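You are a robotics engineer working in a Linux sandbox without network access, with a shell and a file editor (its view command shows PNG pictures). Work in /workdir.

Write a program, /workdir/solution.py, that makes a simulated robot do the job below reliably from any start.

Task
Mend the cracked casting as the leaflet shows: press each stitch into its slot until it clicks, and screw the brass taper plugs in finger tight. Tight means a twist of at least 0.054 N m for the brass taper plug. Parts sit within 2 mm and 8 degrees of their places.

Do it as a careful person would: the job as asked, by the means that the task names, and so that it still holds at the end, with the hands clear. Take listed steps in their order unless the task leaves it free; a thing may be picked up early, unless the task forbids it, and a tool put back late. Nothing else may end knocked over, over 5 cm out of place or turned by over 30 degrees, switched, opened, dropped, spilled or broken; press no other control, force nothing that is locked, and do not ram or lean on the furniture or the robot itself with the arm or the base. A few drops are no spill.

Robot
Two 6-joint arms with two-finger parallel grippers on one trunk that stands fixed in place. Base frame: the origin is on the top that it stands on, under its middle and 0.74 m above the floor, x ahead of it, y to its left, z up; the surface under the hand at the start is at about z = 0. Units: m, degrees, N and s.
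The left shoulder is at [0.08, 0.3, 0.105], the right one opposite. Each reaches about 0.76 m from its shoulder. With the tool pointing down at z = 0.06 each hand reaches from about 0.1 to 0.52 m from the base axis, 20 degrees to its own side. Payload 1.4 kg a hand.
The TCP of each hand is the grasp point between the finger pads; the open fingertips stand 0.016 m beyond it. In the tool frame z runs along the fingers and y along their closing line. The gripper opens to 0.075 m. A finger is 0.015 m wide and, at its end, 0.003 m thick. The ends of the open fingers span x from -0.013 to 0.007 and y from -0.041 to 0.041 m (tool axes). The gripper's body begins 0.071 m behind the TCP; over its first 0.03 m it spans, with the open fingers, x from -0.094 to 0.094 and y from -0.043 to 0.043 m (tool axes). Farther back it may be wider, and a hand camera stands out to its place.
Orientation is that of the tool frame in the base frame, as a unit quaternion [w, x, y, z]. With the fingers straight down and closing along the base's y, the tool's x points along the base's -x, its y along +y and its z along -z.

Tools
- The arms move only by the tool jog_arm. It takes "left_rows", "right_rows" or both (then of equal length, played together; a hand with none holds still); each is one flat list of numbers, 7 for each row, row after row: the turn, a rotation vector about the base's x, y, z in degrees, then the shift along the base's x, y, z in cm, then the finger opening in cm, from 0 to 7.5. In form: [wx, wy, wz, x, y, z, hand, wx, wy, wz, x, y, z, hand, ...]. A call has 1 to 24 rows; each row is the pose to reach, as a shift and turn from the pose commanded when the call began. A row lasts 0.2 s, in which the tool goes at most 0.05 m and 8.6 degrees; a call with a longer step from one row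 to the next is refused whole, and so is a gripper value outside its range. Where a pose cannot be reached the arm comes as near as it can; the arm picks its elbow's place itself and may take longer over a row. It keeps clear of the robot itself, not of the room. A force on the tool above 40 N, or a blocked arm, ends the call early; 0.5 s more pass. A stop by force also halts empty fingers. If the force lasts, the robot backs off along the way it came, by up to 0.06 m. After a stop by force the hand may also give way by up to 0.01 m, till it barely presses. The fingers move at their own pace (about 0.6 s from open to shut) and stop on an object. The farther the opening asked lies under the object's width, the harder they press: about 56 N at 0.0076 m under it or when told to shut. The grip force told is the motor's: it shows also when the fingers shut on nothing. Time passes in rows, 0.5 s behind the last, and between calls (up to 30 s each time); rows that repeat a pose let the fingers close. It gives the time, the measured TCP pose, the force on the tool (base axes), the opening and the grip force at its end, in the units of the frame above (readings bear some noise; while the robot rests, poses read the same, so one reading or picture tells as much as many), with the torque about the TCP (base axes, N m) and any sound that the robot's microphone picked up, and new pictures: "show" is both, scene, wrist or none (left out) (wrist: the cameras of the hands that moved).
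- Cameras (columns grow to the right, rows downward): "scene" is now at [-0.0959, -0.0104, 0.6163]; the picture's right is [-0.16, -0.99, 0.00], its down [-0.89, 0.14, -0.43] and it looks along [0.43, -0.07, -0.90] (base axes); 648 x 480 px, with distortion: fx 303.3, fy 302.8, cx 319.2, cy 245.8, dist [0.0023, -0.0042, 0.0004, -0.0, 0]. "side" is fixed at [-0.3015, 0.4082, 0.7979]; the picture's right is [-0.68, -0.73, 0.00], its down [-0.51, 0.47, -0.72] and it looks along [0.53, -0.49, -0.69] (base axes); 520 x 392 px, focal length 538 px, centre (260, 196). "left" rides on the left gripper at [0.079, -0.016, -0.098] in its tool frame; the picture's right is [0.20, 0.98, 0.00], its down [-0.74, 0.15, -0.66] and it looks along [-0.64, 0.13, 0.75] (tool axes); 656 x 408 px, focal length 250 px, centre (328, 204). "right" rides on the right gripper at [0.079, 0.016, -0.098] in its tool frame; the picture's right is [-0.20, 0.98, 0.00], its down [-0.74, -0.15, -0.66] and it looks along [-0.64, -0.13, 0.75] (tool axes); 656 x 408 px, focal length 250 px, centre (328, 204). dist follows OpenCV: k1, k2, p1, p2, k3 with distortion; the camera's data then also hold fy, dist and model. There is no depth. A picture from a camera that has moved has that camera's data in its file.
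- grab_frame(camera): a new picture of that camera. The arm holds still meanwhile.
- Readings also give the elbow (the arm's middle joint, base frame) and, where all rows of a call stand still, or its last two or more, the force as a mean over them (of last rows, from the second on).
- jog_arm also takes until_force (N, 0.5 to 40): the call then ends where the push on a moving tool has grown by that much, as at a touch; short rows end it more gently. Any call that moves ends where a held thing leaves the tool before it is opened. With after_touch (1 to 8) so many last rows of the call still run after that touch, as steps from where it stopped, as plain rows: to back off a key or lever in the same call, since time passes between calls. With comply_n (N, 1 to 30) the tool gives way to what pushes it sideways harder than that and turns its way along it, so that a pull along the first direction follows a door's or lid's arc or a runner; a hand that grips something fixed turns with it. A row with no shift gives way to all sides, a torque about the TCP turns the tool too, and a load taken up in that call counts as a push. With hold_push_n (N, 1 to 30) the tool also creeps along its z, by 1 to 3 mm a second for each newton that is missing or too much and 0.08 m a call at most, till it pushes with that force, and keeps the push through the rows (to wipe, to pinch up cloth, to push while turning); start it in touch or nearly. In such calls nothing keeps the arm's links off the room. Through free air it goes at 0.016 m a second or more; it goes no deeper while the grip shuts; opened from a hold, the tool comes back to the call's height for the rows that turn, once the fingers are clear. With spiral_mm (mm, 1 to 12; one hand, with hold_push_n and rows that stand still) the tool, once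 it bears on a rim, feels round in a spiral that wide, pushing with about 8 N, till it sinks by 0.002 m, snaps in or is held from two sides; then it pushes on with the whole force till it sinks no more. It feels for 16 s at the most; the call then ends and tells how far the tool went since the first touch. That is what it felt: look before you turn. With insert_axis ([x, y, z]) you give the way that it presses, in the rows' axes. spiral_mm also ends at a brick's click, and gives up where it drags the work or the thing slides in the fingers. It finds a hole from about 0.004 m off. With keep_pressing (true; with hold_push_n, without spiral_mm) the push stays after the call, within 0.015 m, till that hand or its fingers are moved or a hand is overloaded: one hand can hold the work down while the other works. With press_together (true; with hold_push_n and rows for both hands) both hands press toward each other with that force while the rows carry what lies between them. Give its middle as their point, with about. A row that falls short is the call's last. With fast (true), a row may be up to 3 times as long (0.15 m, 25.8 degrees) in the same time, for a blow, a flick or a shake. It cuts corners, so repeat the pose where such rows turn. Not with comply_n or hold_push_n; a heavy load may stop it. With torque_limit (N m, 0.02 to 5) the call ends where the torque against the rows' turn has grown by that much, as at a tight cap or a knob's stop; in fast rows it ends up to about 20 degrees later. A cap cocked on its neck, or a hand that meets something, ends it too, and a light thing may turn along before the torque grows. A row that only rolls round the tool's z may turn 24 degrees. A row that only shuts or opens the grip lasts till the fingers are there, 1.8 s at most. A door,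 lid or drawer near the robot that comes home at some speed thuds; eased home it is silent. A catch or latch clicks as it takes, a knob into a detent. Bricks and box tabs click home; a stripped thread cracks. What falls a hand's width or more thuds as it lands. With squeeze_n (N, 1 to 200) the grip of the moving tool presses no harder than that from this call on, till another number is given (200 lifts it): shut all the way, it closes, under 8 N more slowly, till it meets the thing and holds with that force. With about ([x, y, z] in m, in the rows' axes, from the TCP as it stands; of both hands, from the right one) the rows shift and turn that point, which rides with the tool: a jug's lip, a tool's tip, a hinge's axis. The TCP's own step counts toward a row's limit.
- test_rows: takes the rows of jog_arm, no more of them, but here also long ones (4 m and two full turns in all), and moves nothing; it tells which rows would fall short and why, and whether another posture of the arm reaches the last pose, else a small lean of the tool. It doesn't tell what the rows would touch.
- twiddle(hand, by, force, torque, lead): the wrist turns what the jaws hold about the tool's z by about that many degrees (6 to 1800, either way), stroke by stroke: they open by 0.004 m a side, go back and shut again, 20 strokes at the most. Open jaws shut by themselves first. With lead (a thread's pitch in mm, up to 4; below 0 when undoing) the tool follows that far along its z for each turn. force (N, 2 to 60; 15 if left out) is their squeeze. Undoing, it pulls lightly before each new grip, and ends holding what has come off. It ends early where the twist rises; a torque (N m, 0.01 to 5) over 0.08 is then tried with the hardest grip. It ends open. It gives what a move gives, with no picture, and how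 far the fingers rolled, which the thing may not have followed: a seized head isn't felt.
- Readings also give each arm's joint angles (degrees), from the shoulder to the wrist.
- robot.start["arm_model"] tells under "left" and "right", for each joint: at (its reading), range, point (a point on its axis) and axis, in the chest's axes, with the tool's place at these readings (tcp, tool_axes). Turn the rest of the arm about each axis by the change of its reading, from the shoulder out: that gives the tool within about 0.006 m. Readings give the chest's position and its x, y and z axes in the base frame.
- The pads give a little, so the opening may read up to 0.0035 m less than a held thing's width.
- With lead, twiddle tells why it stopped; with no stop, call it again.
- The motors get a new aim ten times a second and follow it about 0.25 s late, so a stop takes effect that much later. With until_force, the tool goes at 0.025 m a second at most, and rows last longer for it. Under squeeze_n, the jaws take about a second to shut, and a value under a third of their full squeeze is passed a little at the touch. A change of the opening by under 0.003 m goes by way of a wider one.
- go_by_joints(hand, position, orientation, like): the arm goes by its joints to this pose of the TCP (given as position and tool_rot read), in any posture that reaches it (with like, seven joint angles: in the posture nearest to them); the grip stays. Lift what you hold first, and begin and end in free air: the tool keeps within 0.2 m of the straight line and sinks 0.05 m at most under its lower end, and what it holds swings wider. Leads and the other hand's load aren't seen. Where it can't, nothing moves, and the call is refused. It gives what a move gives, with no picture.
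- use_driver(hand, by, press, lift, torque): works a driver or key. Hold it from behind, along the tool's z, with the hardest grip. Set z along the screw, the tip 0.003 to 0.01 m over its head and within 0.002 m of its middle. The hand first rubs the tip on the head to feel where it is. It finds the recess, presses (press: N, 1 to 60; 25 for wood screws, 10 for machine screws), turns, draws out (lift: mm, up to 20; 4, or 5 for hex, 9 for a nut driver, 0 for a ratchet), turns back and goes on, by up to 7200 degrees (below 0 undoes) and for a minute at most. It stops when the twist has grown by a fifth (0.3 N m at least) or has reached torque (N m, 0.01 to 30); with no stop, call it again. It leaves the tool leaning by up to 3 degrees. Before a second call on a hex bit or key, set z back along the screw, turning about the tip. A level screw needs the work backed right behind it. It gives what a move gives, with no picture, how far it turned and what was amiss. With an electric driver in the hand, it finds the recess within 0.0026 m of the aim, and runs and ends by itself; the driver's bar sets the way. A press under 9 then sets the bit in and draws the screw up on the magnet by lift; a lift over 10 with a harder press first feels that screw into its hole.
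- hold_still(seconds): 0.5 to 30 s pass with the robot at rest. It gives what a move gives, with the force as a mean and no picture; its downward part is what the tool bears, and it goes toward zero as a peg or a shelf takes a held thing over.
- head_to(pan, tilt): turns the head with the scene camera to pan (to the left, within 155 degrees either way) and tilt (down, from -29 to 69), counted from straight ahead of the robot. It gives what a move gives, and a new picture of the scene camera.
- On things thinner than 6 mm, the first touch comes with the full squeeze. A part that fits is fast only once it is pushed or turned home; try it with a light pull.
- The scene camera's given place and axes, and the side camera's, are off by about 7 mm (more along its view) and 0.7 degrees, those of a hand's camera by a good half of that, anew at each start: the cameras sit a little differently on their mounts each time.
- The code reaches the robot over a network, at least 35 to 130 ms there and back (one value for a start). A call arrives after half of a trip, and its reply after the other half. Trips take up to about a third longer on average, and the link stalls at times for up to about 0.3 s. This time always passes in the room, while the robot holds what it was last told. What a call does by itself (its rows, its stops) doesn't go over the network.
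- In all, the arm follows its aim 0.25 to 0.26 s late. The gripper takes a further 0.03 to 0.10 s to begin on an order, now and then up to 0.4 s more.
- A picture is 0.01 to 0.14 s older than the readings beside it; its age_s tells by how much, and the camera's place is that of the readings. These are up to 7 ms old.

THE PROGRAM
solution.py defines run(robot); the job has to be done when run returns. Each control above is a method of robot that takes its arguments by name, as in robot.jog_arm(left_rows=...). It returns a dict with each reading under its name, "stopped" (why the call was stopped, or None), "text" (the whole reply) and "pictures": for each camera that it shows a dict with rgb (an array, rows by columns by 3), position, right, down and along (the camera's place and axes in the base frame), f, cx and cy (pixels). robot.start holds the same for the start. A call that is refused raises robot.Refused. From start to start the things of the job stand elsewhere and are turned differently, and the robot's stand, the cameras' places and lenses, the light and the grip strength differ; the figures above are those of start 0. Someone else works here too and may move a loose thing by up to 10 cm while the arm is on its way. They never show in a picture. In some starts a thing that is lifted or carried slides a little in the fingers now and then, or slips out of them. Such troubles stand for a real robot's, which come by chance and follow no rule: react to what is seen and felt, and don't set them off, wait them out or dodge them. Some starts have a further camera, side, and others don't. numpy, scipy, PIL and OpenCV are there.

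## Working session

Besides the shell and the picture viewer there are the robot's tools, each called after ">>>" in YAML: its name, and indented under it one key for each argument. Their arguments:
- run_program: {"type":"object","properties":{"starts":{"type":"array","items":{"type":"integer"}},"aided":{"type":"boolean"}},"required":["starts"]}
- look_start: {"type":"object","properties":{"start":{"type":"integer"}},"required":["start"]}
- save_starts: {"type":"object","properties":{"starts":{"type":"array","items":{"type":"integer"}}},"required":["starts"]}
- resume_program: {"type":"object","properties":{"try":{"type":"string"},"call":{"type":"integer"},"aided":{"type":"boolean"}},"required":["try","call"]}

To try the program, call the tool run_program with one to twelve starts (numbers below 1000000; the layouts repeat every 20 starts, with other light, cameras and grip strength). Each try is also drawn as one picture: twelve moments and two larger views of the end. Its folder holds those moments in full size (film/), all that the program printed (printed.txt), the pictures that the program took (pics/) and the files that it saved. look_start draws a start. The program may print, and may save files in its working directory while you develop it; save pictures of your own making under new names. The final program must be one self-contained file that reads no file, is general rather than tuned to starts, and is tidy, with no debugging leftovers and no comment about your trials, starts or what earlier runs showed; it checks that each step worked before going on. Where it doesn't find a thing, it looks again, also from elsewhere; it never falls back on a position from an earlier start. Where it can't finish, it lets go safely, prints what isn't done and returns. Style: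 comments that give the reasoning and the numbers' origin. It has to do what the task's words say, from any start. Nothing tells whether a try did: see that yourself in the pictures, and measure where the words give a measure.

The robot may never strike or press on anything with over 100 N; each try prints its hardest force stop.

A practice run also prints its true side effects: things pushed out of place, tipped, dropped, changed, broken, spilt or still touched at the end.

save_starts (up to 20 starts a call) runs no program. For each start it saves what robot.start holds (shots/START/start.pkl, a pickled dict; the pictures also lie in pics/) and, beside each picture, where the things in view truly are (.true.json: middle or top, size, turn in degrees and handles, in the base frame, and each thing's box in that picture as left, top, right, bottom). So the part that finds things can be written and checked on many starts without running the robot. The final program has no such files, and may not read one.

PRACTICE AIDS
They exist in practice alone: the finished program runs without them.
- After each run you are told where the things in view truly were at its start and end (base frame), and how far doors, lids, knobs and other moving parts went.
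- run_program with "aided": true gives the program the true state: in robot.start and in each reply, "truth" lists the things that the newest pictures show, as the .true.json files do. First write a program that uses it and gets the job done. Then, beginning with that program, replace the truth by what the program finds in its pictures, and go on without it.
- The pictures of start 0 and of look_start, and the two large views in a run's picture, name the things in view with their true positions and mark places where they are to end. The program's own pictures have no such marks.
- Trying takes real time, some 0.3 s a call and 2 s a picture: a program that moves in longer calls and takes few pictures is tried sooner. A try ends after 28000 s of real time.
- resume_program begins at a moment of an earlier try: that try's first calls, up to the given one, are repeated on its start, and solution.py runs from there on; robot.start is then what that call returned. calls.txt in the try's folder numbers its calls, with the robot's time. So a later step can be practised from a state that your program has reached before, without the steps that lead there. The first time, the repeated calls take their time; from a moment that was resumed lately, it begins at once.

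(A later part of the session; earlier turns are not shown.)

```bash
cd /workdir && ls src && wc -l src/* && cat src/a_base.py src/b_arm.py
```

```text
a_base.py
b_arm.py
c_vision.py
d_things.py
e_gripper.py
f_hand.py
g_bench.py
h_scene.py
i_find.py
j_plan.py
k_cell.py
  106 src/a_base.py
  125 src/b_arm.py
  289 src/c_vision.py
   51 src/d_things.py
   72 src/e_gripper.py
  194 src/f_hand.py
   83 src/g_bench.py
  104 src/h_scene.py
  147 src/i_find.py
  194 src/j_plan.py
  184 src/k_cell.py
 1549 total
import copy
import re
from collections import namedtuple
from itertools import product
from math import cos, sin

import cv2
import numpy as np
from scipy.spatial.transform import Rotation

MM, DEG = 0.001, np.pi / 180
X_AXIS, Y_AXIS, Z_AXIS = np.eye(3)
norm, inv = np.linalg.norm, np.linalg.inv


# ---------------------------------------------------------------- rigid poses

def rot(vector):
    return cv2.Rodrigues(np.asarray(vector, float))[0]


def rot_x(angle):
    c, s = cos(angle), sin(angle)
    return np.array([[1, 0, 0], [0, c, -s], [0, s, c]])


def rot_y(angle):
    c, s = cos(angle), sin(angle)
    return np.array([[c, 0, s], [0, 1, 0], [-s, 0, c]])


def rot_z(angle):
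    c, s = cos(angle), sin(angle)
    return np.array([[c, -s, 0], [s, c, 0], [0, 0, 1]])


def rotvec(matrix):
    return Rotation.from_matrix(matrix).as_rotvec()


def pose(position=(0, 0, 0), rotation=np.eye(3)):
    matrix = np.eye(4)
    matrix[:3, :3], matrix[:3, 3] = rotation, position
    return matrix


def carry(frame, points):
    """Points given in a frame, as the frame's parent sees them."""
    return np.asarray(points) @ frame[:3, :3].T + frame[:3, 3]


def shifted(frame, shift):
    return pose(frame[:3, 3] + shift, frame[:3, :3])


def raised(frame, height):
    return shifted(frame, Z_AXIS * height)


def nudged(frame, step):
    """Shifted along the parent's axes and turned about its own."""
    return pose(frame[:3, 3] + step[:3], frame[:3, :3] @ rot(step[3:6]))


def difference(target, frame):
    """The shift and the turn, both in the parent's axes, from frame to target."""
    return target[:3, 3] - frame[:3, 3], rotvec(target[:3, :3] @ frame[:3, :3].T)


def offset(frame, origin):
    """The step by which origin is nudged to frame."""
    return np.r_[frame[:3, 3] - origin[:3, 3], rotvec(origin[:3, :3].T @ frame[:3, :3])]


def between(start, end, share):
    return nudged(start, offset(end, start) * share)


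def slopes(function, size, step=1e-5):
    """A function's value at zero, and its derivatives there as columns."""
    value = function(np.zeros(size))
    return value, np.array([function(d) - value for d in np.eye(size) * step]).T / step


def heading(direction):
    return np.arctan2(direction[1], direction[0])


def angle_between(a, b):
    return np.arccos(np.clip(a @ b / norm(a) / norm(b), -1, 1))


def spread(shift_mm, turn_deg):
    """Six standard deviations of a pose; each half is one number or three."""
    return np.r_[np.ones(3) * shift_mm * MM, np.ones(3) * turn_deg * DEG]


def grid(*axes):
    return np.stack(np.meshgrid(*axes, indexing="ij"), -1).reshape(-1, len(axes)).astype(float)


def circle(radius, height, corners=16, start=0.0):
    angle = start + np.arange(corners) * 2 * np.pi / corners
    return np.c_[radius * np.cos(angle), radius * np.sin(angle), np.full(corners, height)]


# ---------------------------------------------------------------- the arm's geometry

# Lengths and joint ranges are those of robot.start["arm_model"]; the left arm mirrors the right.
UPPER_ARM, FOREARM, WRIST_LINK = 0.264, np.array([0.245, 0, 0.06]), 0.0739
WRIST_CENTRE = np.array([-0.044, 0, -0.1664])  # in the tool frame
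LOWEST = np.array([-148, -88, 22, -88, 2, -118]) * DEG  # the elbow is kept from straightening (at 14)
HIGHEST = np.array([173, 118, 175, 88, 178, 118]) * DEG
DOWN = np.diag([-1.0, 1, -1])


def arm_base(side):
    return np.array([0.06, 0.3 * side, 0.105])


def pointing_down(yaw, pitch=0.0, roll=0.0):
    """A tool rotation; with a positive pitch the fingers point away from the camera's side."""
    return rot_z(yaw) @ rot_y(-pitch) @ rot_x(roll) @ DOWN


def links(joints, side):
    """The tool's pose for six joint angles, and a point on each joint and its axis."""
    turn = rot_z(-side * joints[0])
    shoulder = arm_base(side) + 0.02 * turn[:, 0]
    upper = turn @ rot_y(joints[1])
    elbow = shoulder + UPPER_ARM * upper[:, 2]
    lower = upper @ rot_y(joints[2] - np.pi / 2)
    pitch_joint = elbow + lower @ FOREARM
    link = lower @ rot_y(joints[3] - np.pi / 2)
    wrist = pitch_joint - WRIST_LINK * link[:, 2]
    swung = link @ rot_x(side * (joints[4] - np.pi / 2))
    tool = swung @ rot_z(side * joints[5]) @ DOWN
    places = np.array([arm_base(side), shoulder, elbow, pitch_joint, wrist, wrist])
    axes = np.array([-side * Z_AXIS, turn[:, 1], turn[:, 1], turn[:, 1], side * link[:, 0], side * swung[:, 2]])
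    return pose(wrist - tool @ WRIST_CENTRE, tool), places, axes


def solve_joints(tool, side):
    """The joint angles for a tool pose with the elbow up, or None if it is too far away."""
    wrist = carry(tool, WRIST_CENTRE) - arm_base(side)
    turn = heading(wrist)
    local = rot_z(-turn) @ tool[:3, :3] @ DOWN
    pitch = np.arctan2(local[0, 2], local[2, 2])
    out, up = np.hypot(*wrist[:2]) - 0.02 + WRIST_LINK * sin(pitch), wrist[2] + WRIST_LINK * cos(pitch)
    forearm = np.hypot(FOREARM[0], FOREARM[2])
    bend = (out ** 2 + up ** 2 - UPPER_ARM ** 2 - forearm ** 2) / (2 * UPPER_ARM * forearm)
    if abs(bend) > 1:
        return None
    shoulder = np.arctan2(out, up) - np.arctan2(forearm * np.sqrt(1 - bend ** 2), UPPER_ARM + forearm * bend)
    elbow = np.arccos(bend) + np.arctan2(FOREARM[2], FOREARM[0])
    return np.array([-side * turn, shoulder, elbow, pitch - shoulder - elbow + np.pi,
                     np.pi / 2 - side * np.arcsin(np.clip(local[1, 2], -1, 1)),
                     side * np.arctan2(local[1, 0], local[1, 1])])


def room_to_limits(joints):
    return -1.0 if joints is None else min((joints - LOWEST).min(), (HIGHEST - joints).min())


def weight_torques(joints, side):
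    """What each joint bears of the arm's own weight (N m), from rough masses of the links."""
    tool, places, axes = links(joints, side)
    masses = np.array([0, 1.47, 0.98, 0.47, 0.4, 0.7])
    middles = np.r_[(places[:4] + places[1:5]) / 2, [places[4], carry(tool, [-0.035, 0, -0.09])]]
    outer_mass = np.cumsum(masses[::-1])[::-1]
    lever = np.cumsum((masses[:, None] * middles)[::-1], 0)[::-1] - outer_mass[:, None] * places
    return -9.81 * (lever[:, 1] * axes[:, 0] - lever[:, 0] * axes[:, 1])


class ArmModel:
    """Where a tool truly is, given the motors' readings; learnt from pictures of the casting.

    The errors are: the base's shift and turn, the joints' offsets, their sag per N m, a shift of
    the hand on its flange, and a remainder (play in the gears) that is forgotten as the arm moves.
    """

    PRIOR = np.r_[spread(12, (0.4, 0.4, 0.8)), np.array([0.5, 1, 1.5, 2.5, 1.5, 2.5]) * DEG,
                  np.array([0.01, 0.1, 0.2, 0.8, 1, 1]) * DEG, np.full(3, 1.5 * MM), spread(0.9, 0.35)]

    def __init__(self, side):
        self.side, self.errors, self.doubt = side, np.zeros(len(self.PRIOR)), np.diag(self.PRIOR ** 2)
        self.joints = None

    def true_joints(self, joints, errors):
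        return joints + errors[6:12] + errors[12:18] * weight_torques(joints, self.side)

    def tool(self, joints, errors=None):
        errors = self.errors if errors is None else errors
        flange = links(self.true_joints(joints, errors), self.side)[0]
        return nudged(np.eye(4), errors) @ flange @ nudged(pose(errors[18:21]), errors[21:])

    def readings_for(self, tool):
        """The joint readings at which the tool is truly at this pose, or None."""
        errors = self.errors
        flange = inv(nudged(np.eye(4), errors)) @ tool @ inv(nudged(pose(errors[18:21]), errors[21:]))
        true = solve_joints(flange, self.side)
        if true is None:
            return None
        rough = 2 * true - self.true_joints(true, errors)
        return rough + true - self.true_joints(rough, errors)

    def moved_to(self, joints):
        if self.joints is not None:
            kept = np.ones(len(self.PRIOR))
            kept[21:] = 0.95 * np.exp(-norm(joints - self.joints) / (60 * DEG))
            self.errors = self.errors * kept
            self.doubt = self.doubt * np.outer(kept, kept) + np.diag((1 - kept ** 2) * self.PRIOR ** 2)
        self.joints = joints

    def learn(self, seen, truth, weight):
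        """A Kalman step: a thing whose true pose is known was seen at this pose in the tool frame."""
        errors = self.errors
        for _ in range(2):
            miss, slope = slopes(lambda d: offset(self.tool(self.joints, errors + d) @ seen, truth), len(errors))
            doubt = inv(inv(self.doubt) + slope.T @ weight @ slope)
            errors = self.errors - doubt @ slope.T @ weight @ (miss + slope @ (self.errors - errors))
        self.errors, self.doubt = errors, (doubt + doubt.T) / 2

    def uncertainty(self):
        """Standard deviations of the tool's place (m) and turn (rad)."""
        tool = self.tool(self.joints)
        slope = slopes(lambda d: offset(self.tool(self.joints, self.errors + d), tool), len(self.errors))[1]
        variance = np.diag(slope @ self.doubt @ slope.T)
        return np.sqrt(variance[:3].max()), np.sqrt(variance[3:].max())
```

```bash
cd /workdir && cat src/c_vision.py src/d_things.py src/e_gripper.py
```

```text
# ---------------------------------------------------------------- pictures

_LEVEL = np.arange(256) / 255
LINEAR = np.where(_LEVEL < 0.04045, _LEVEL / 12.92, ((_LEVEL + 0.055) / 1.055) ** 2.4).astype("f")

# Hue range (degrees) and the saturation at which a pixel counts by half, after white balance.
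PAINTS = {"yellow": (34.5, 60, 0.3), "red": (-8, 13, 0.3), "blue": (208, 230, 0.28),
          "brown": (22, 34.5, 0.28), "green": (100, 170, 0.13), "teal": (188, 224, 0.2)}
NEAR = 0.02  # what is nearer to the lens than this is cut off


def ramp(value, middle, width):
    return np.clip((value - middle) / width + 0.5, 0, 1)


def sample(image, pixels):
    pixels = np.asarray(pixels, "f")
    return cv2.remap(image, pixels[..., 0], pixels[..., 1], cv2.INTER_LINEAR,
                     borderMode=cv2.BORDER_REPLICATE)


def camera_pose(picture):
    axes = np.array([picture["right"], picture["down"], picture["along"]]).T
    return pose(picture["position"], Rotation.from_matrix(axes).as_matrix())


class View:
    """A picture in linear light with the table as white, and its camera's pose."""

    def __init__(self, picture, camera):
        rgb = picture["rgb"]
        self.camera = camera
        self.focal = np.array([picture["f"], picture.get("fy", picture["f"])])
        self.centre = np.array([picture["cx"], picture["cy"]])
        self.size = np.array(rgb.shape[1::-1])
        if picture.get("dist") is not None:
            lens = np.c_[np.r_[np.diag(self.focal), [[0, 0]]], np.r_[self.centre, 1]]
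            rgb = cv2.undistort(rgb, lens, np.asarray(picture["dist"], float))
        self.hidden = np.zeros(rgb.shape[:2], "f")
        self.light = LINEAR[rgb] / self.white(LINEAR[rgb])
        smooth = np.sqrt(cv2.GaussianBlur(self.light, (0, 0), 0.5))
        self.hue, self.saturation, self.value = cv2.split(cv2.cvtColor(smooth, cv2.COLOR_RGB2HSV))
        self.masks = {}

    def white(self, light):
        """The usual colour of what is bright and nearly grey on the near part of the table."""
        pixels = grid(range(0, self.size[0], 4), range(0, self.size[1], 4)).astype(int)
        colours = light[pixels[:, 1], pixels[:, 0]]
        level, spot = colours.mean(1), self.on_plane(pixels, 0)
        grey = (np.ptp(colours, axis=1) < 0.45 * level) & (level > 0.6 * np.percentile(level, 75))
        table = grey & (np.abs(spot[:, 0] - 0.22) < 0.2) & (np.abs(spot[:, 1]) < 0.65)
        return np.median(colours[table if table.sum() > 150 else grey], 0)

    def paint(self, name):
        """From 0 to 1 for each pixel: how surely it has this colour."""
        if name not in self.masks:
            special = {"dark": self.dark, "black": self.black, "steel": self.steel, "brass": self.brass, "wood": self.wood}
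            self.masks[name] = (special[name]() if name in special else self.coloured(*PAINTS[name])).astype("f")
        return self.masks[name]

    def coloured(self, low, high, least):
        hue = (self.hue + 20) % 360 - 20
        return (ramp(hue, low, 3) * (1 - ramp(hue, high, 3)) * ramp(self.saturation, least, least)
                * ramp(self.value, 0.12, 0.08))

    def dark(self):
        around = cv2.morphologyEx(self.value, cv2.MORPH_CLOSE, np.ones((41, 41)))
        return 1 - ramp(self.value / (around + 0.01), 0.65, 0.3)

    def black(self):
        return 1 - ramp(self.value, 0.5, 0.3)

    def wood(self):
        return self.paint("brown") * (1 - ramp(self.saturation, 0.64, 0.06))

    def brass(self):
        """Brass that mirrors wood takes on its hue, but more saturated; yellow plastic is bright as well."""
        vivid = ramp(self.saturation, 0.64, 0.06)
        plastic = ramp(self.saturation, 0.62, 0.06) * ramp(self.value, 0.85, 0.1) * ramp(self.hue, 42, 2)
        mask = np.maximum(self.paint("yellow"), self.paint("brown") * vivid) * (1 - plastic)
        glint = cv2.morphologyEx(mask, cv2.MORPH_CLOSE, np.ones((9, 9))) * ramp(self.value, 1.15, 0.1)
        return np.maximum(mask, glint * (1 - plastic))

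    def steel(self):
        """Bare steel is striped lighter and darker than what it lies on, but neither black nor coloured."""
        around = cv2.medianBlur(np.uint8(self.value.clip(0, 1.25) * 200), 61) / np.float32(200)
        grey = 1 - ramp(self.saturation, 0.3, 0.1) * ramp(self.value, 0.45, 0.1)
        mask = ramp(np.abs(self.value / (around + 0.01) - 1), 0.15, 0.1) * cv2.erode(grey, np.ones((3, 3)))
        black = cv2.morphologyEx(1 - ramp(self.value, 0.35, 0.1), cv2.MORPH_OPEN, np.ones((3, 3)))
        return cv2.morphologyEx(mask, cv2.MORPH_CLOSE, np.ones((5, 5))) * grey * (1 - black)

    def behind(self, bodies):
        """The same view, blind where these convex bodies are."""
        view, mask = copy.copy(self), np.zeros(self.hidden.shape, np.uint8)
        for body in bodies:
            depth = self.depth(body)
            ahead, back = body[depth > NEAR], body[depth <= NEAR]
            if len(ahead):
                share = (depth[depth > NEAR, None] - NEAR) / (depth[depth > NEAR, None] - depth[depth <= NEAR])
                cut = (ahead[:, None] + share[..., None] * (back - ahead[:, None])).reshape(-1, 3)
                cv2.fillConvexPoly(mask, cv2.convexHull(np.int32(self.project(np.r_[ahead, cut]).round())), 1)
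        view.hidden = np.maximum(self.hidden, cv2.dilate(mask, np.ones((3, 3))))
        return view

    def depth(self, points):
        return (points - self.camera[:3, 3]) @ self.camera[:3, 2]

    def project(self, points):
        local = (np.asarray(points) - self.camera[:3, 3]) @ self.camera[:3, :3]
        return local[..., :2] / np.maximum(local[..., 2:], 0.005) * self.focal + self.centre

    def on_plane(self, pixels, height):
        flat = (np.asarray(pixels) - self.centre) / self.focal
        ray = np.concatenate([flat, np.ones_like(flat[..., :1])], -1) @ self.camera[:3, :3].T
        return self.camera[:3, 3] + ray * (height - self.camera[2, 3]) / np.minimum(ray[..., 2:], -0.01)

    def shows(self, pixels, margin=3):
        inside = ((pixels >= margin) & (pixels <= self.size - 1 - margin)).all(-1)
        return inside & (sample(self.hidden, pixels[None])[0] < 0.1)


# ---------------------------------------------------------------- fitting shapes to pictures

class Outline:
    """Flat round patches of one colour that face along z: discs, or the mouths of bores."""

    def __init__(self, colour, centres, radius, angles):
        self.colour, self.rim = colour, 6 * MM
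        self.bodies = [circle(radius, 0) + centre for centre in centres]
        self.normals = np.array([rot_z(a * DEG)[0] for ring in angles for a in ring])
        self.points = np.repeat(np.array(centres), [len(ring) for ring in angles], 0) + radius * self.normals

    def faces(self, view, frame):
        return angle_between(view.camera[:3, 3] - frame[:3, 3], frame[:3, 2]) < 78 * DEG

    def contour(self, view, frame):
        """Points on the outline, and the outward direction at each in the picture."""
        pixels = view.project(carry(frame, self.points))
        along = view.project(carry(frame, self.points + np.cross(Z_AXIS, self.normals) * 1e-4)) - pixels
        outward = along[:, ::-1] * [-1, 1]
        return self.points, outward / np.maximum(norm(outward, axis=1), 1e-9)[:, None]


class Solid:
    """Convex bodies of one colour, seen by their common silhouette."""

    def __init__(self, colour, bodies, rim=4 * MM):
        self.colour, self.bodies, self.rim = colour, bodies, rim

    def faces(self, view, frame):
        return True

    def contour(self, view, frame):
        pixels = [view.project(carry(frame, body)) for body in self.bodies]
        hulls = [cv2.convexHull(p.astype("f"), returnPoints=False)[:, 0] for p in pixels]
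        points, outward = [], []
        for body, pixel, hull in zip(self.bodies, pixels, hulls):
            along = np.roll(pixel[hull], -1, 0) - pixel[hull]
            length = np.r_[0, np.cumsum(norm(along, axis=1))]
            at = np.linspace(0, length[-1], int(np.clip(length[-1] / 2.5, 12, 90)), endpoint=False) + 0.01
            side = np.minimum(np.searchsorted(length, at) - 1, len(hull) - 1)
            share = ((at - length[side]) / np.diff(length)[side])[:, None]
            point = body[hull][side] * (1 - share) + np.roll(body[hull], -1, 0)[side] * share
            free, seen = np.ones(len(at), bool), view.project(carry(frame, point))
            for other, rim in zip(pixels, hulls):
                if other is not pixel:
                    rim = other[rim].astype("f")
                    free &= [cv2.pointPolygonTest(rim, tuple(p), True) < -1.5 for p in seen]
            points.append(point[free])
            outward.append((along[:, ::-1] * [1, -1] / norm(along, axis=1)[:, None].clip(1e-9))[side][free])
        return np.concatenate(points), np.concatenate(outward)


def without(colour, share):
    """A projector that takes most of one colour's direction out of any colour."""
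    direction = np.array(colour) / norm(colour)
    return (np.eye(3) - share * np.outer(direction, direction)).astype("f")


# An edge is located in whatever does not vary beside it: brass has facets of any brightness,
# and the discs lie on grey steel of any brightness.
EDGE_FILTER = {"brass": without((1, 0.58, 0.12), 0.8), "disc": without((1, 1, 1), 0.95)}
EDGE_BIAS = 0.19  # px: the tone curve and sharpening make the bright side of an edge this much wider


def find_edges(view, shape, pixels, outward, reach):
    """How far out each point's edge lies in the picture (px), and where one was found."""
    steps = np.arange(-reach - 3, reach + 3.01, 0.5)
    line = pixels[:, None] + steps[:, None] * outward[:, None]
    mask = sample(view.paint(shape.colour), line) * (1 - sample(view.hidden, line))
    disc = isinstance(shape, Outline) and shape.colour != "dark"
    colour = sample(view.light, line) @ EDGE_FILTER.get("disc" if disc else shape.colour, np.eye(3))
    middle = np.arange(5, len(steps) - 5)
    drop = mask[:, middle - 4] - mask[:, middle + 4]
    slope = norm(colour[:, middle + 2] - colour[:, middle - 2], axis=2)
    merit = np.sqrt(slope) * np.clip(drop, 0, 0.6) * (1 - 0.35 * np.abs(steps[middle]) / reach)
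    rows, best = np.arange(len(pixels)), np.argmax(merit[:, 1:-1], 1) + 1
    best = np.clip(best + np.argmax([slope[rows, best + k] for k in (-1, 0, 1)], 0) - 1, 1, len(middle) - 2)
    before, peak, after = (slope[rows, best + k] for k in (-1, 0, 1))
    away = steps[middle][best] + 0.25 * np.clip((before - after) / np.minimum(before - 2 * peak + after, -1e-6), -2, 2)
    if shape.colour == "dark":
        away += EDGE_BIAS
    return away, (drop[rows, best] > 0.35) & view.shows(pixels + away[:, None] * outward)


Fit = namedtuple("Fit", "frame matched in_sight weight")


def fit_pose(sights, prior, sigma, reaches=(4, 3, 2, 2), start=None):
    """The pose that lays shapes' contours on the edges in their views, held loosely to a prior.

    Also tells how many contour points then lie on an edge, how many are in sight, and the
    inverse covariance that the edges alone give the pose.
    """
    frame, matched, in_sight, known = prior if start is None else start, 0, 0, np.zeros((6, 6))
    for reach in reaches:
        pairs, in_sight, matched = [], 0, 0
        for view, shape in sights:
            points, outward = shape.contour(view, frame)
            pixels = view.project(carry(frame, points))
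            away, found = find_edges(view, shape, pixels, outward, reach)
            in_sight += view.shows(pixels).sum()
            pairs.append((view, points[found], outward[found], ((pixels * outward).sum(1) + away)[found]))
        if sum(len(pair[1]) for pair in pairs) < 6:
            break

        def miss(step):
            moved = nudged(frame, step)
            return np.concatenate([(view.project(carry(moved, points)) * outward).sum(1) - edge
                                   for view, points, outward, edge in pairs])

        for _ in range(3):
            error, slope = slopes(miss, 6)
            # Neighbouring points share their errors, so each counts for about half.
            weight = 0.5 / (max(0.35, reach / 4 - 0.15) ** 2 + error ** 2)
            known = slope.T * weight @ slope
            frame = nudged(frame, -np.linalg.solve(known + np.diag(sigma ** -2),
                                                   slope.T @ (weight * error) + offset(frame, prior) / sigma ** 2))
        matched = (np.abs(miss(np.zeros(6))) < 0.8).sum()
    return Fit(frame, matched, in_sight, known)


def draw(view, shape, frame, corner, size, zoom=1):
    """The shape's silhouette in a window of the picture."""
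    image = np.zeros((size[1] * zoom, size[0] * zoom), np.uint8)
    for body in shape.bodies:
        pixels = (view.project(carry(frame, body)) - corner + 0.5) * zoom - 0.5
        cv2.fillConvexPoly(image, cv2.convexHull(np.int32(pixels.clip(-9e3, 9e3) * 16)), 255, cv2.LINE_8, 4)
    return cv2.resize(image, tuple(size), interpolation=cv2.INTER_AREA).astype("f") / 255


def window(image, corner, size, outside):
    """A part of an image that may reach past its border."""
    return cv2.warpAffine(image, np.c_[np.eye(2), -corner], tuple(size), flags=cv2.INTER_NEAREST,
                          borderValue=outside)


def slide(view, shape, frame, span):
    """Slide a shape up to span px over its colour; returns the best overlap (1 at most) and pose.

    Colour that spills over the silhouette counts against it, and hidden pixels don't count.
    """
    points = carry(frame, np.concatenate(shape.bodies))
    middle, pixels = points.mean(0), view.project(points)
    if not shape.faces(view, frame) or view.depth(points).min() < 0.04 or np.ptp(pixels, axis=0).max() > 700:
        return 0.0, frame
    rim = int(np.clip(shape.rim * view.focal[0] / view.depth(middle), 3, 20))
    corner = np.floor(pixels.min(0)) - rim - 1
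    size = (np.ceil(pixels.max(0)) + rim + 2 - corner).astype(int)
    inside = draw(view, shape, frame, corner, size, 3 if size.max() < 120 else 1)
    around = cv2.dilate(inside, cv2.getStructuringElement(cv2.MORPH_ELLIPSE, (2 * rim + 1,) * 2))
    around = np.maximum(around - np.minimum(3 * cv2.GaussianBlur(inside, (0, 0), 0.8), 1), 0)  # blur spills by a pixel
    visible = 1 - window(view.hidden, corner - span, size + 2 * span, 1)
    colour = window(view.paint(shape.colour), corner - span, size + 2 * span, 0) * visible
    overlap = cv2.matchTemplate(colour, inside - around, cv2.TM_CCORR)
    overlap /= np.maximum(cv2.matchTemplate(visible, inside, cv2.TM_CCORR), 0.6 * inside.sum() + 1e-6)
    _, score, _, at = cv2.minMaxLoc(overlap)
    return score, shifted(frame, view.on_plane(view.project(middle) + at - span, middle[2]) - middle)


def blobs(view, colour, join, least):
    """The pixels of each patch of a colour; patches within join px count as one."""
    mask = (view.paint(colour) > 0.5 + view.hidden).astype(np.uint8)
    count, labels = cv2.connectedComponents(cv2.dilate(mask, np.ones((join + 1, join + 1))))
    pixels = np.argwhere(mask)[:, ::-1]
    label = labels[pixels[:, 1], pixels[:, 0]]
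    return [pixels[label == k] for k in np.flatnonzero(np.bincount(label, minlength=count) >= least)]


# ---------------------------------------------------------------- the things of the job

# Sizes are those of the kit, measured in close pictures. The casting's frame lies in the middle
# of its top, with x across the crack; slots and holes follow each other along it every 21 mm.
CASTING_TOP, CASTING_HALF = 24 * MM, np.array([70, 125]) * MM
PITCH, BORE_RADIUS, DISC_RADIUS = 10.5 * MM, 5.25 * MM, 3.6 * MM
STITCH_HEIGHT, STITCH_RADIUS, SLOT_DEPTH = 17 * MM, 5 * MM, 8 * MM
PLUG_LENGTH, THREAD_LENGTH, HEAD_LENGTH, HEAD_FLATS = 36 * MM, 10.5 * MM, 20 * MM, 12 * MM
THREAD_PITCH, SEATED_FOOT = 1.5 * MM, 13.5 * MM  # the foot's height at which the taper binds
LOBES = {"long": 7, "medium": 5, "short": 3, "plug": 1}
KIT = {"long": 1, "medium": 2, "short": 2, "plug": 5}
COLOUR = {"long": "red", "medium": "blue", "short": "yellow", "plug": "brass"}

# The leaflet's order: the long stitch, both medium, both short, and then the five plugs.
PLACES = [(kind, np.array([x, y, 0]) * MM) for kind, x, y in (
    ("long", 4, 98.5), ("medium", 6, 56.5), ("medium", -6, 14.5), ("short", -5, -27.5), ("short", 8, -69.5),
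    ("plug", 8, 77.5), ("plug", 0, 35.5), ("plug", -9, -6.5), ("plug", 2, -48.5), ("plug", 11, -90.5))]


def lobe_centres(kind, height=0.0):
    return grid((np.arange(LOBES[kind]) - (LOBES[kind] - 1) / 2) * PITCH, [0], [height])


def mouths(places):
    """The rims of empty slots and holes; where lobes join, there is no rim."""
    centres, angles = [], []
    for kind, middle in places:
        for k, centre in enumerate(lobe_centres(kind) + middle):
            centres.append(centre)
            angles.append([60, 90, 120, 240, 270, 300] + [150, 180, 210] * (k == 0)
                          + [-30, 0, 30] * (k == LOBES[kind] - 1))
    return Outline("dark", centres, BORE_RADIUS, angles)


def steel_shape(kind):
    ends = lobe_centres(kind)[[0, -1]]
    return Solid("steel", [np.concatenate([circle(STITCH_RADIUS, z) + end for end in ends for z in (0, STITCH_HEIGHT)])])


def part_shape(kind, origin=(0, 0, 0), sunk=0.0):
    """What pictures show of a part. Its frame lies in its foot, z up and x along a stitch."""
    if kind != "plug":
        centres = lobe_centres(kind, STITCH_HEIGHT) + origin
        return Outline(COLOUR[kind], centres, DISC_RADIUS, [range(0, 360, 30)] * len(centres))
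    # A hex head, a thin neck and a tapered thread; chamfers take about 0.7 mm off each end.
    corner, neck = HEAD_FLATS / np.sqrt(3), PLUG_LENGTH - HEAD_LENGTH
    foot = np.clip(sunk, 0.6 * MM, THREAD_LENGTH - 0.1 * MM)
    bodies = [np.r_[circle(corner, PLUG_LENGTH - 0.9 * MM, 6), circle(corner, neck, 6)],
              np.r_[circle(3 * MM, neck), circle(3 * MM, THREAD_LENGTH)],
              np.r_[circle(3 * MM, 13 * MM), circle(5 * MM, THREAD_LENGTH), circle(4.3 * MM + foot / 15, foot)]]
    return Solid("brass", [body + origin for body in bodies], rim=5 * MM)
# ---------------------------------------------------------------- the gripper as its camera sees it

# Straight edges of the right hand's fingers (mm, tool frame, shut): which finger, then both ends
# in such an order that the finger lies to the left in the picture. The left hand is the mirror image.
FINGER_EDGES = np.array([
    (-1, 7.1, -3.4, 11.7, 6.9, -7.3, -10.1), (-1, 7.2, -8.9, -14.9, 7.0, -22.0, -46.5),
    (-1, 5.8, -23.9, -49.7, 5.7, -24.0, -65.2), (-1, -46.0, -1.9, -30.2, -7.3, 0.3, 12.6),
    (1, 6.6, 7.6, -9.7, 6.7, 3.8, 11.3), (1, 6.8, 24.9, -52.0, 6.9, 9.5, -15.5),
    (1, 6.5, 25.6, -59.7, 6.5, 25.6, -54.6), (-1, -4.2, -0.1, 16.1, 3.0, -0.1, 16.3),
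    (1, -5.5, -0.5, 15.0, -58.3, 2.8, -43.5), (1, -40.7, 25.2, -60.9, 4.3, 25.3, -61.0),
    (-1, 7.7, 34.1, -63.4, 6.8, 20.5, -62.8)])
EDGES_WHEN_NARROW = 8  # the others are hidden under an opening of 50 mm

# A finger's cross-sections (mm): z, the x of its sloping back, and its thickness. Its front is flat.
FINGER = np.array([(16.3, -4.3, 3), (-11, -29, 7.5), (-52, -62, 25), (-70, -62, 25)]) * MM
FINGER_FRONT, FINGERTIP, WIDE_OPEN = 6.8 * MM, 16.8 * MM, 75 * MM


def camera_as_drawn(side):
    """The hand camera's pose in the tool frame, as the robot's description gives it."""
    right, along = np.array([0.203 * side, 0.9792, 0]), np.array([-0.6424, 0.133 * side, 0.7547])
    axes = Rotation.from_matrix(np.array([right, np.cross(along, right), along]).T).as_matrix()
    return pose([0.079, -0.016 * side, -0.0983], axes)


class FingerEdges:
    """The fingers' edges at an opening, in the frame of the camera as it is drawn."""

    colour = "black"

    def __init__(self, side, gap):
        edges = FINGER_EDGES[:None if gap > 50 * MM else EDGES_WHEN_NARROW]
        ends = (edges[:, 1:].reshape(-1, 2, 3) * MM + edges[:, :1, None] * Y_AXIS * gap / 2) * [1, -side, 1]
        self.side, self.ends = side, carry(inv(camera_as_drawn(side)), ends)

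    def contour(self, view, frame):
        share = np.linspace(0, 1, 12)[:, None]
        along = np.diff(view.project(carry(frame, self.ends)), axis=1)[:, 0]
        outward = along[:, ::-1] * [self.side, -self.side] / norm(along, axis=1)[:, None]
        points = self.ends[:, :1] * (1 - share) + self.ends[:, 1:] * share
        return points.reshape(-1, 3), np.repeat(outward, len(share), 0)


def finger_pieces(gap, sign):
    """One finger and the rail behind it as convex pieces."""
    rings = [grid([back, FINGER_FRONT], sign * (gap / 2 + np.array([-0.7 * MM, thick])), [z])
             for z, back, thick in FINGER]
    return [grid([FINGER_FRONT], [-0.065, 0.065], [-0.062, -0.12])] + [np.r_[a, b] for a, b in zip(rings, rings[1:])]


def finger_points():
    """Points on the finger at +y when shut, closer together towards its tip."""
    points = []
    for z in np.array([16.8, 12, 7, 2, -4, -11, -20, -30, -41, -52]) * MM:
        back, thick = (np.interp(-z, -FINGER[:, 0], FINGER[:, k]) for k in (1, 2))
        points.append(grid(np.linspace(back, FINGER_FRONT, int((FINGER_FRONT - back) / (8 * MM)) + 2), [0, thick], [z]))
    return np.concatenate(points)


# The body's lowest corners (motor, rail, camera) are where it meets a flat surface when tilted.
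FINGER_POINTS = finger_points()
BODY_POINTS = np.r_[grid(np.linspace(-95, -20, 5), [-40, -20, 0, 20, 40], [-52]),
                    grid([-45, -20, 7], [-65, -40, -20, 0, 20, 40, 65], [-60]),
                    grid([45, 65, 86], [-40, -20, 0, 20, 40], [-88]),
                    grid([-95, 94], [-40, 0, 40], [-125]), grid([-45, 7], [-65, 65], [-100])] * MM


def hand_points(gap):
    finger = FINGER_POINTS + Y_AXIS * gap / 2
    return np.r_[finger, finger * [1, -1, 1]], BODY_POINTS
```

```bash
cd /workdir && cat src/f_hand.py src/g_bench.py
```

```text
# ---------------------------------------------------------------- moving a hand

# How far a joint's aim must lead it before friction lets it arrive.
FRICTION_LEAD = np.array([0.07, 0.1, 0.12, 0.5, 0.5, 0.6]) * DEG
TOUCH = 7  # N: just above what the joints' friction feigns on a slow descent
PARKED = np.array([-80, -10, 105, 70, 90, 0]) * DEG  # turned outwards, clear of the work and of the other arm
HOVER = 28 * MM  # a hand arrives and leaves this far above where it works


class Trouble(Exception):
    """A step did not work out; the hand is still where the step left it."""


def distance_to_rod(points, start, end):
    share = ((points - start) @ (end - start) / norm(end - start) ** 2).clip(0, 1)
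    return norm(points - start - share[:, None] * (end - start), axis=1).min()


def in_steps(joints, goal, step):
    count = int(np.abs(goal - joints).max() / step) + 1
    return list(np.linspace(joints, goal, count + 1)[1:])


class Hand:
    """One arm. Its poses, such as its last `goal`, are true ones; `aim` and `read` are the motors'."""

    def __init__(self, robot, name):
        self.robot, self.name, self.side = robot, name, 1 if name == "left" else -1
        self.model, self.mount = ArmModel(self.side), camera_as_drawn(self.side)
        self.sounds, self.adrift, self.held = [], False, None
        self.take(robot.start)
        self.aim, self.goal, self.opening = self.read, self.where(), WIDE_OPEN

    def take(self, reply):
        self.reply = reply
        w, x, y, z = reply[self.name + "_tool_rot"]
        self.read = pose(reply[self.name + "_position"], Rotation.from_quat([x, y, z, w]).as_matrix())
        self.gap = reply[self.name + "_finger_gap"]
        self.joints = solve_joints(self.read, self.side)
        self.model.moved_to(self.joints)
        self.sounds.append(str(reply.get("heard")))
        return reply

    def where(self):
        return self.model.tool(self.joints)

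    def reaches(self, tool, margin=2 * DEG):
        return room_to_limits(self.model.readings_for(tool)) > margin

    def rows(self, aims):
        """The robot's rows for these aims; their turns run on past half a circle without a jump."""
        rows, last = [], np.zeros(3)
        for aim in aims:
            shift, turn = difference(aim, self.aim)
            last = min(turn, turn * (1 - 2 * np.pi / max(norm(turn), 1e-9)), key=lambda way: norm(way - last))
            rows += [*last / DEG, *shift * 100, self.opening * 100]
        return {self.name + "_rows": [float(value) for value in rows]}

    def near_body(self, path):
        body = np.concatenate([carry(links(joints, self.side)[0], BODY_POINTS) for joints in path])
        base = arm_base(self.side)
        return min(distance_to_rod(body, 0 * Z_AXIS, Z_AXIS), distance_to_rod(body, base * [1, 1, 0], base)) < 0.11

    def refused(self, path):
        """The indices of those joint readings that the robot says it would fall short of."""
        text = self.robot.test_rows(**self.rows([links(joints, self.side)[0] for joints in path]))["text"]
        return {int(row) - 1 for row in re.findall(r"\d+", text.split("(")[0])}

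    def may_pass(self, path):
        """Whether the robot's guard against its own mast and base lets the arm go along a path."""
        path = path[::-(len(path) // 22 + 1)][::-1]
        return not (self.near_body(path) and self.refused(path))

    def may_stand(self, tool):
        """Whether that guard allows a pose, even if it should turn out 4 mm nearer to the mast or base."""
        body = min(np.zeros(3), arm_base(self.side), key=lambda axis: norm((axis - tool[:3, 3])[:2]))
        inward = rot_z(heading(body - tool[:3, 3]))[:, 0] * 4 * MM
        poses = [self.model.readings_for(shifted(tool, inward + Z_AXIS * z)) for z in (HOVER, 0)]
        if any(joints is None for joints in poses) or not self.near_body(poses):
            return True
        via = np.r_[poses[0][0], PARKED[1:]]
        path = [*np.linspace(self.joints, via, 7)[1:], *np.linspace(via, poses[0], 6)[1:], poses[1]]
        return not self.refused(path) & {len(path) - 2, len(path) - 1}

    def jog(self, aims, per_call=22, show="none", **options):
        """Play these aims; False if the robot stopped or fell short."""
        for first in range(0, len(aims), per_call):
            chunk, last = aims[first:first + per_call], first + per_call >= len(aims)
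            reply = self.take(self.robot.jog_arm(**self.rows(chunk), show=show if last else "none", **options))
            if reply["stopped"] or any("out of reach" in key for key in reply):
                self.aim, self.goal, self.adrift = self.read, self.where(), True
                return False
            self.aim = chunk[-1]
        return True

    def anchor(self):
        """After a stop the robot's command is known only roughly; in free air, set it anew."""
        if self.adrift:
            aim, reading = self.read, lambda key: self.reply[f"{self.name}_{key}"]
            self.take(self.robot.go_by_joints(hand=self.name, position=reading("position"),
                                              orientation=reading("tool_rot"), like=reading("joint angles")))
            self.aim, self.adrift = aim, False

    def readings_for(self, tool):
        joints = self.model.readings_for(tool)
        if room_to_limits(joints) < 0:
            raise Trouble("out of reach")
        return joints

    def aim_at(self, tool, extra=0.0):
        """An aim that leads each joint towards a pose by what its friction holds it back."""
        goal = self.readings_for(tool)
        error = goal - self.joints
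        return links(goal + FRICTION_LEAD * np.tanh(error / (0.15 * DEG)) + extra * error, self.side)[0]

    def aims_to(self, tool, step):
        shift, turn = difference(tool, self.goal)
        count = int(max(norm(shift) / step, norm(turn) / (6 * DEG))) + 1
        start, self.goal = self.goal, tool
        return [self.aim_at(between(start, tool, k / count)) for k in range(1, count + 1)]

    def line(self, tool, step=10 * MM):
        if not self.jog(self.aims_to(tool, step)):
            raise Trouble("the hand was held up")

    def rise(self, height, step=8 * MM):
        self.line(raised(self.goal, height), step)

    def follow(self, waypoints):
        """Go by the joints, in rows of up to 35 mm and 8 degrees, with a rest at each corner."""
        aims, joints = [self.aim], solve_joints(self.aim, self.side)
        for goal in waypoints:
            fine = [links(step, self.side)[0] for step in in_steps(joints, goal, 0.25 * DEG)]
            for aim in fine:
                shift, turn = difference(aim, aims[-1])
                if norm(shift) > 32 * MM or norm(turn) > 7 * DEG:
                    aims.append(aim)
            aims, joints = aims + [fine[-1]] * (1 + (len(fine) > 1)), goal
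        self.goal = self.model.tool(joints)
        if not self.jog(aims[1:]):
            raise Trouble("the arm was held up")

    def settle(self, tool):
        """Come to within about half a millimetre of a pose."""
        way = self.aims_to(tool, 10 * MM)[:-1]
        for extra in (0, 0, 0.7):
            if not self.jog(way + [self.aim_at(tool, extra)] * 3):
                raise Trouble("the hand was held up")
            way = []
            if norm(difference(tool, self.where())[0]) < 0.5 * MM:
                break
        note("   settled", np.concatenate(difference(tool, self.where())) / spread(1, 1), extra)  # DEV

    def touch(self, tool, force=TOUCH, step=2.5 * MM):
        """Go slowly towards a pose; True if something was met on the way."""
        start, path = self.goal, [self.aim] + self.aims_to(tool, step)
        if self.jog(path[1:], until_force=force):
            return False
        if not self.reply["stopped"]:
            raise Trouble("out of reach")
        # After a touch the command lies on the rows' line, as far along as the tool got.
        shares = np.linspace(0, 1, 11)
        self.aim = min((between(a, b, share) for a, b in zip(path, path[1:]) for share in shares),
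                       key=lambda aim: abs(aim[2, 3] - self.read[2, 3]))
        self.goal = between(start, tool, (self.where()[2, 3] - start[2, 3]) / (tool[2, 3] - start[2, 3]))
        return True

    def grip(self, opening, **options):
        self.opening = opening
        self.jog([self.aim], **options)

    def picture(self):
        """The arm creeps for some tenths of a second, and pictures lag: so wait two rows."""
        self.jog([self.aim] * 2, show="wrist")
        return self.reply["pictures"][self.name]

    def look(self):
        """A view past the finger on the camera's side; the other one hides nothing that is between them."""
        return self.past_finger(View(self.picture(), self.where() @ self.mount), -self.side)

    def past_finger(self, view, sign):
        return view.behind([carry(self.where(), piece) for piece in finger_pieces(self.gap, sign)])

    def find_own_camera(self):
        """Learn how the camera sits on the hand, from the fingers at two openings."""
        camera, sights = self.where() @ camera_as_drawn(self.side), []
        for opening in (20 * MM, 60 * MM):
            self.grip(opening)
            sights.append((View(self.picture(), camera), FingerEdges(self.side, self.gap)))
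        fit = fit_pose(sights, camera, spread(3, 0.4), (24, 16, 10, 6, 4, 3))
        self.mount = camera_as_drawn(self.side) @ inv(fit.frame) @ camera
        return fit.matched > 0.5 * fit.in_sight


# ---------------------------------------------------------------- what is on the bench, and what may not touch

Box = namedtuple("Box", "frame half")


def box_between(frame, low, high):
    low, high = np.array(low), np.array(high)
    return Box(frame @ pose((low + high) / 2), (high - low) / 2)


BASE_PLATES = [box_between(pose(arm_base(side) * [1, 1, 0]), [-0.04, -0.105, 0], [0.04, 0.105, 0.02]) for side in (1, -1)]


def corners(box):
    return carry(box.frame, grid([-1, 1], [-1, 1], [-1, 1]) * box.half)


def distances(points, boxes):
    """How far each point lies outside the nearest box (below 0: inside)."""
    nearest = np.ones(len(points))
    for frame, half in boxes:
        beyond = np.abs((points - frame[:3, 3]) @ frame[:3, :3]) - half
        nearest = np.minimum(nearest, norm(beyond.clip(0), axis=1) + beyond.max(1).clip(None, 0))
    return nearest


def part_box(kind, frame):
    if kind == "plug":
        return box_between(frame, [-7 * MM, -6.5 * MM, 0], [7 * MM, 6.5 * MM, PLUG_LENGTH])
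    half = (LOBES[kind] - 1) / 2 * PITCH + STITCH_RADIUS
    return box_between(frame, [-half, -STITCH_RADIUS, 0], [half, STITCH_RADIUS, STITCH_HEIGHT])


class Part:
    """A stitch or a plug. Its place is the index into PLACES once it has been put there."""

    def __init__(self, kind, frame, score=0.0):
        self.kind, self.frame, self.score = kind, frame, score
        self.place = None

    def box(self):
        return part_box(self.kind, self.frame)

    def middle(self):
        return self.box().frame[:3, 3]


class Bench:
    """What is known of the bench. The world's frame is the one in which the casting was first seen."""

    def __init__(self, casting=None, tall=()):
        self.casting, self.tall, self.blocks, self.parts = casting, list(tall), [], []
        self.bare = np.zeros((0, 3))  # spots where a part may be set down
        self.failed = []  # grasps that did not work: the hand's name and the tool's pose

    def low(self):
        if self.casting is None:
            return []
        return [box_between(self.casting, np.r_[-CASTING_HALF, -CASTING_TOP], np.r_[CASTING_HALF, 0])] + self.blocks

    def loose(self, kind=None):
        return [part for part in self.parts if part.place is None and kind in (None, part.kind)]

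    def placed(self):
        return [part for part in self.parts if part.place is not None]

    def boxes(self, without=None):
        return self.tall + self.low() + BASE_PLATES + [part.box() for part in self.parts if part is not without]

    def room(self, hand, joints, gap, boxes):
        """The least distance from an arm to these boxes; below 0 also if it would touch the table."""
        tool = hand.model.tool(joints)
        fingers, body = (carry(tool, points) for points in hand_points(gap))
        _, places, _ = links(hand.model.true_joints(joints, hand.model.errors), hand.side)
        arm = np.r_[np.linspace(places[2], places[3], 5), places[4:5]] + hand.model.errors[:3]
        if min(fingers[:, 2].min(), body[:, 2].min() - 2 * MM, arm[:, 2].min() - 45 * MM) < 1 * MM:
            return -1.0
        # The body's points lie 20 mm apart, so they count as balls; so do the forearm's.
        radii = np.r_[np.zeros(len(fingers)), np.full(len(body), 7 * MM), np.full(len(arm), 45 * MM)]
        near = [box for box in boxes if norm(box.frame[:2, 3] - tool[:2, 3]) < norm(box.half) + 0.2]
        return (distances(np.r_[fingers, body, arm], near) - radii).min()
```

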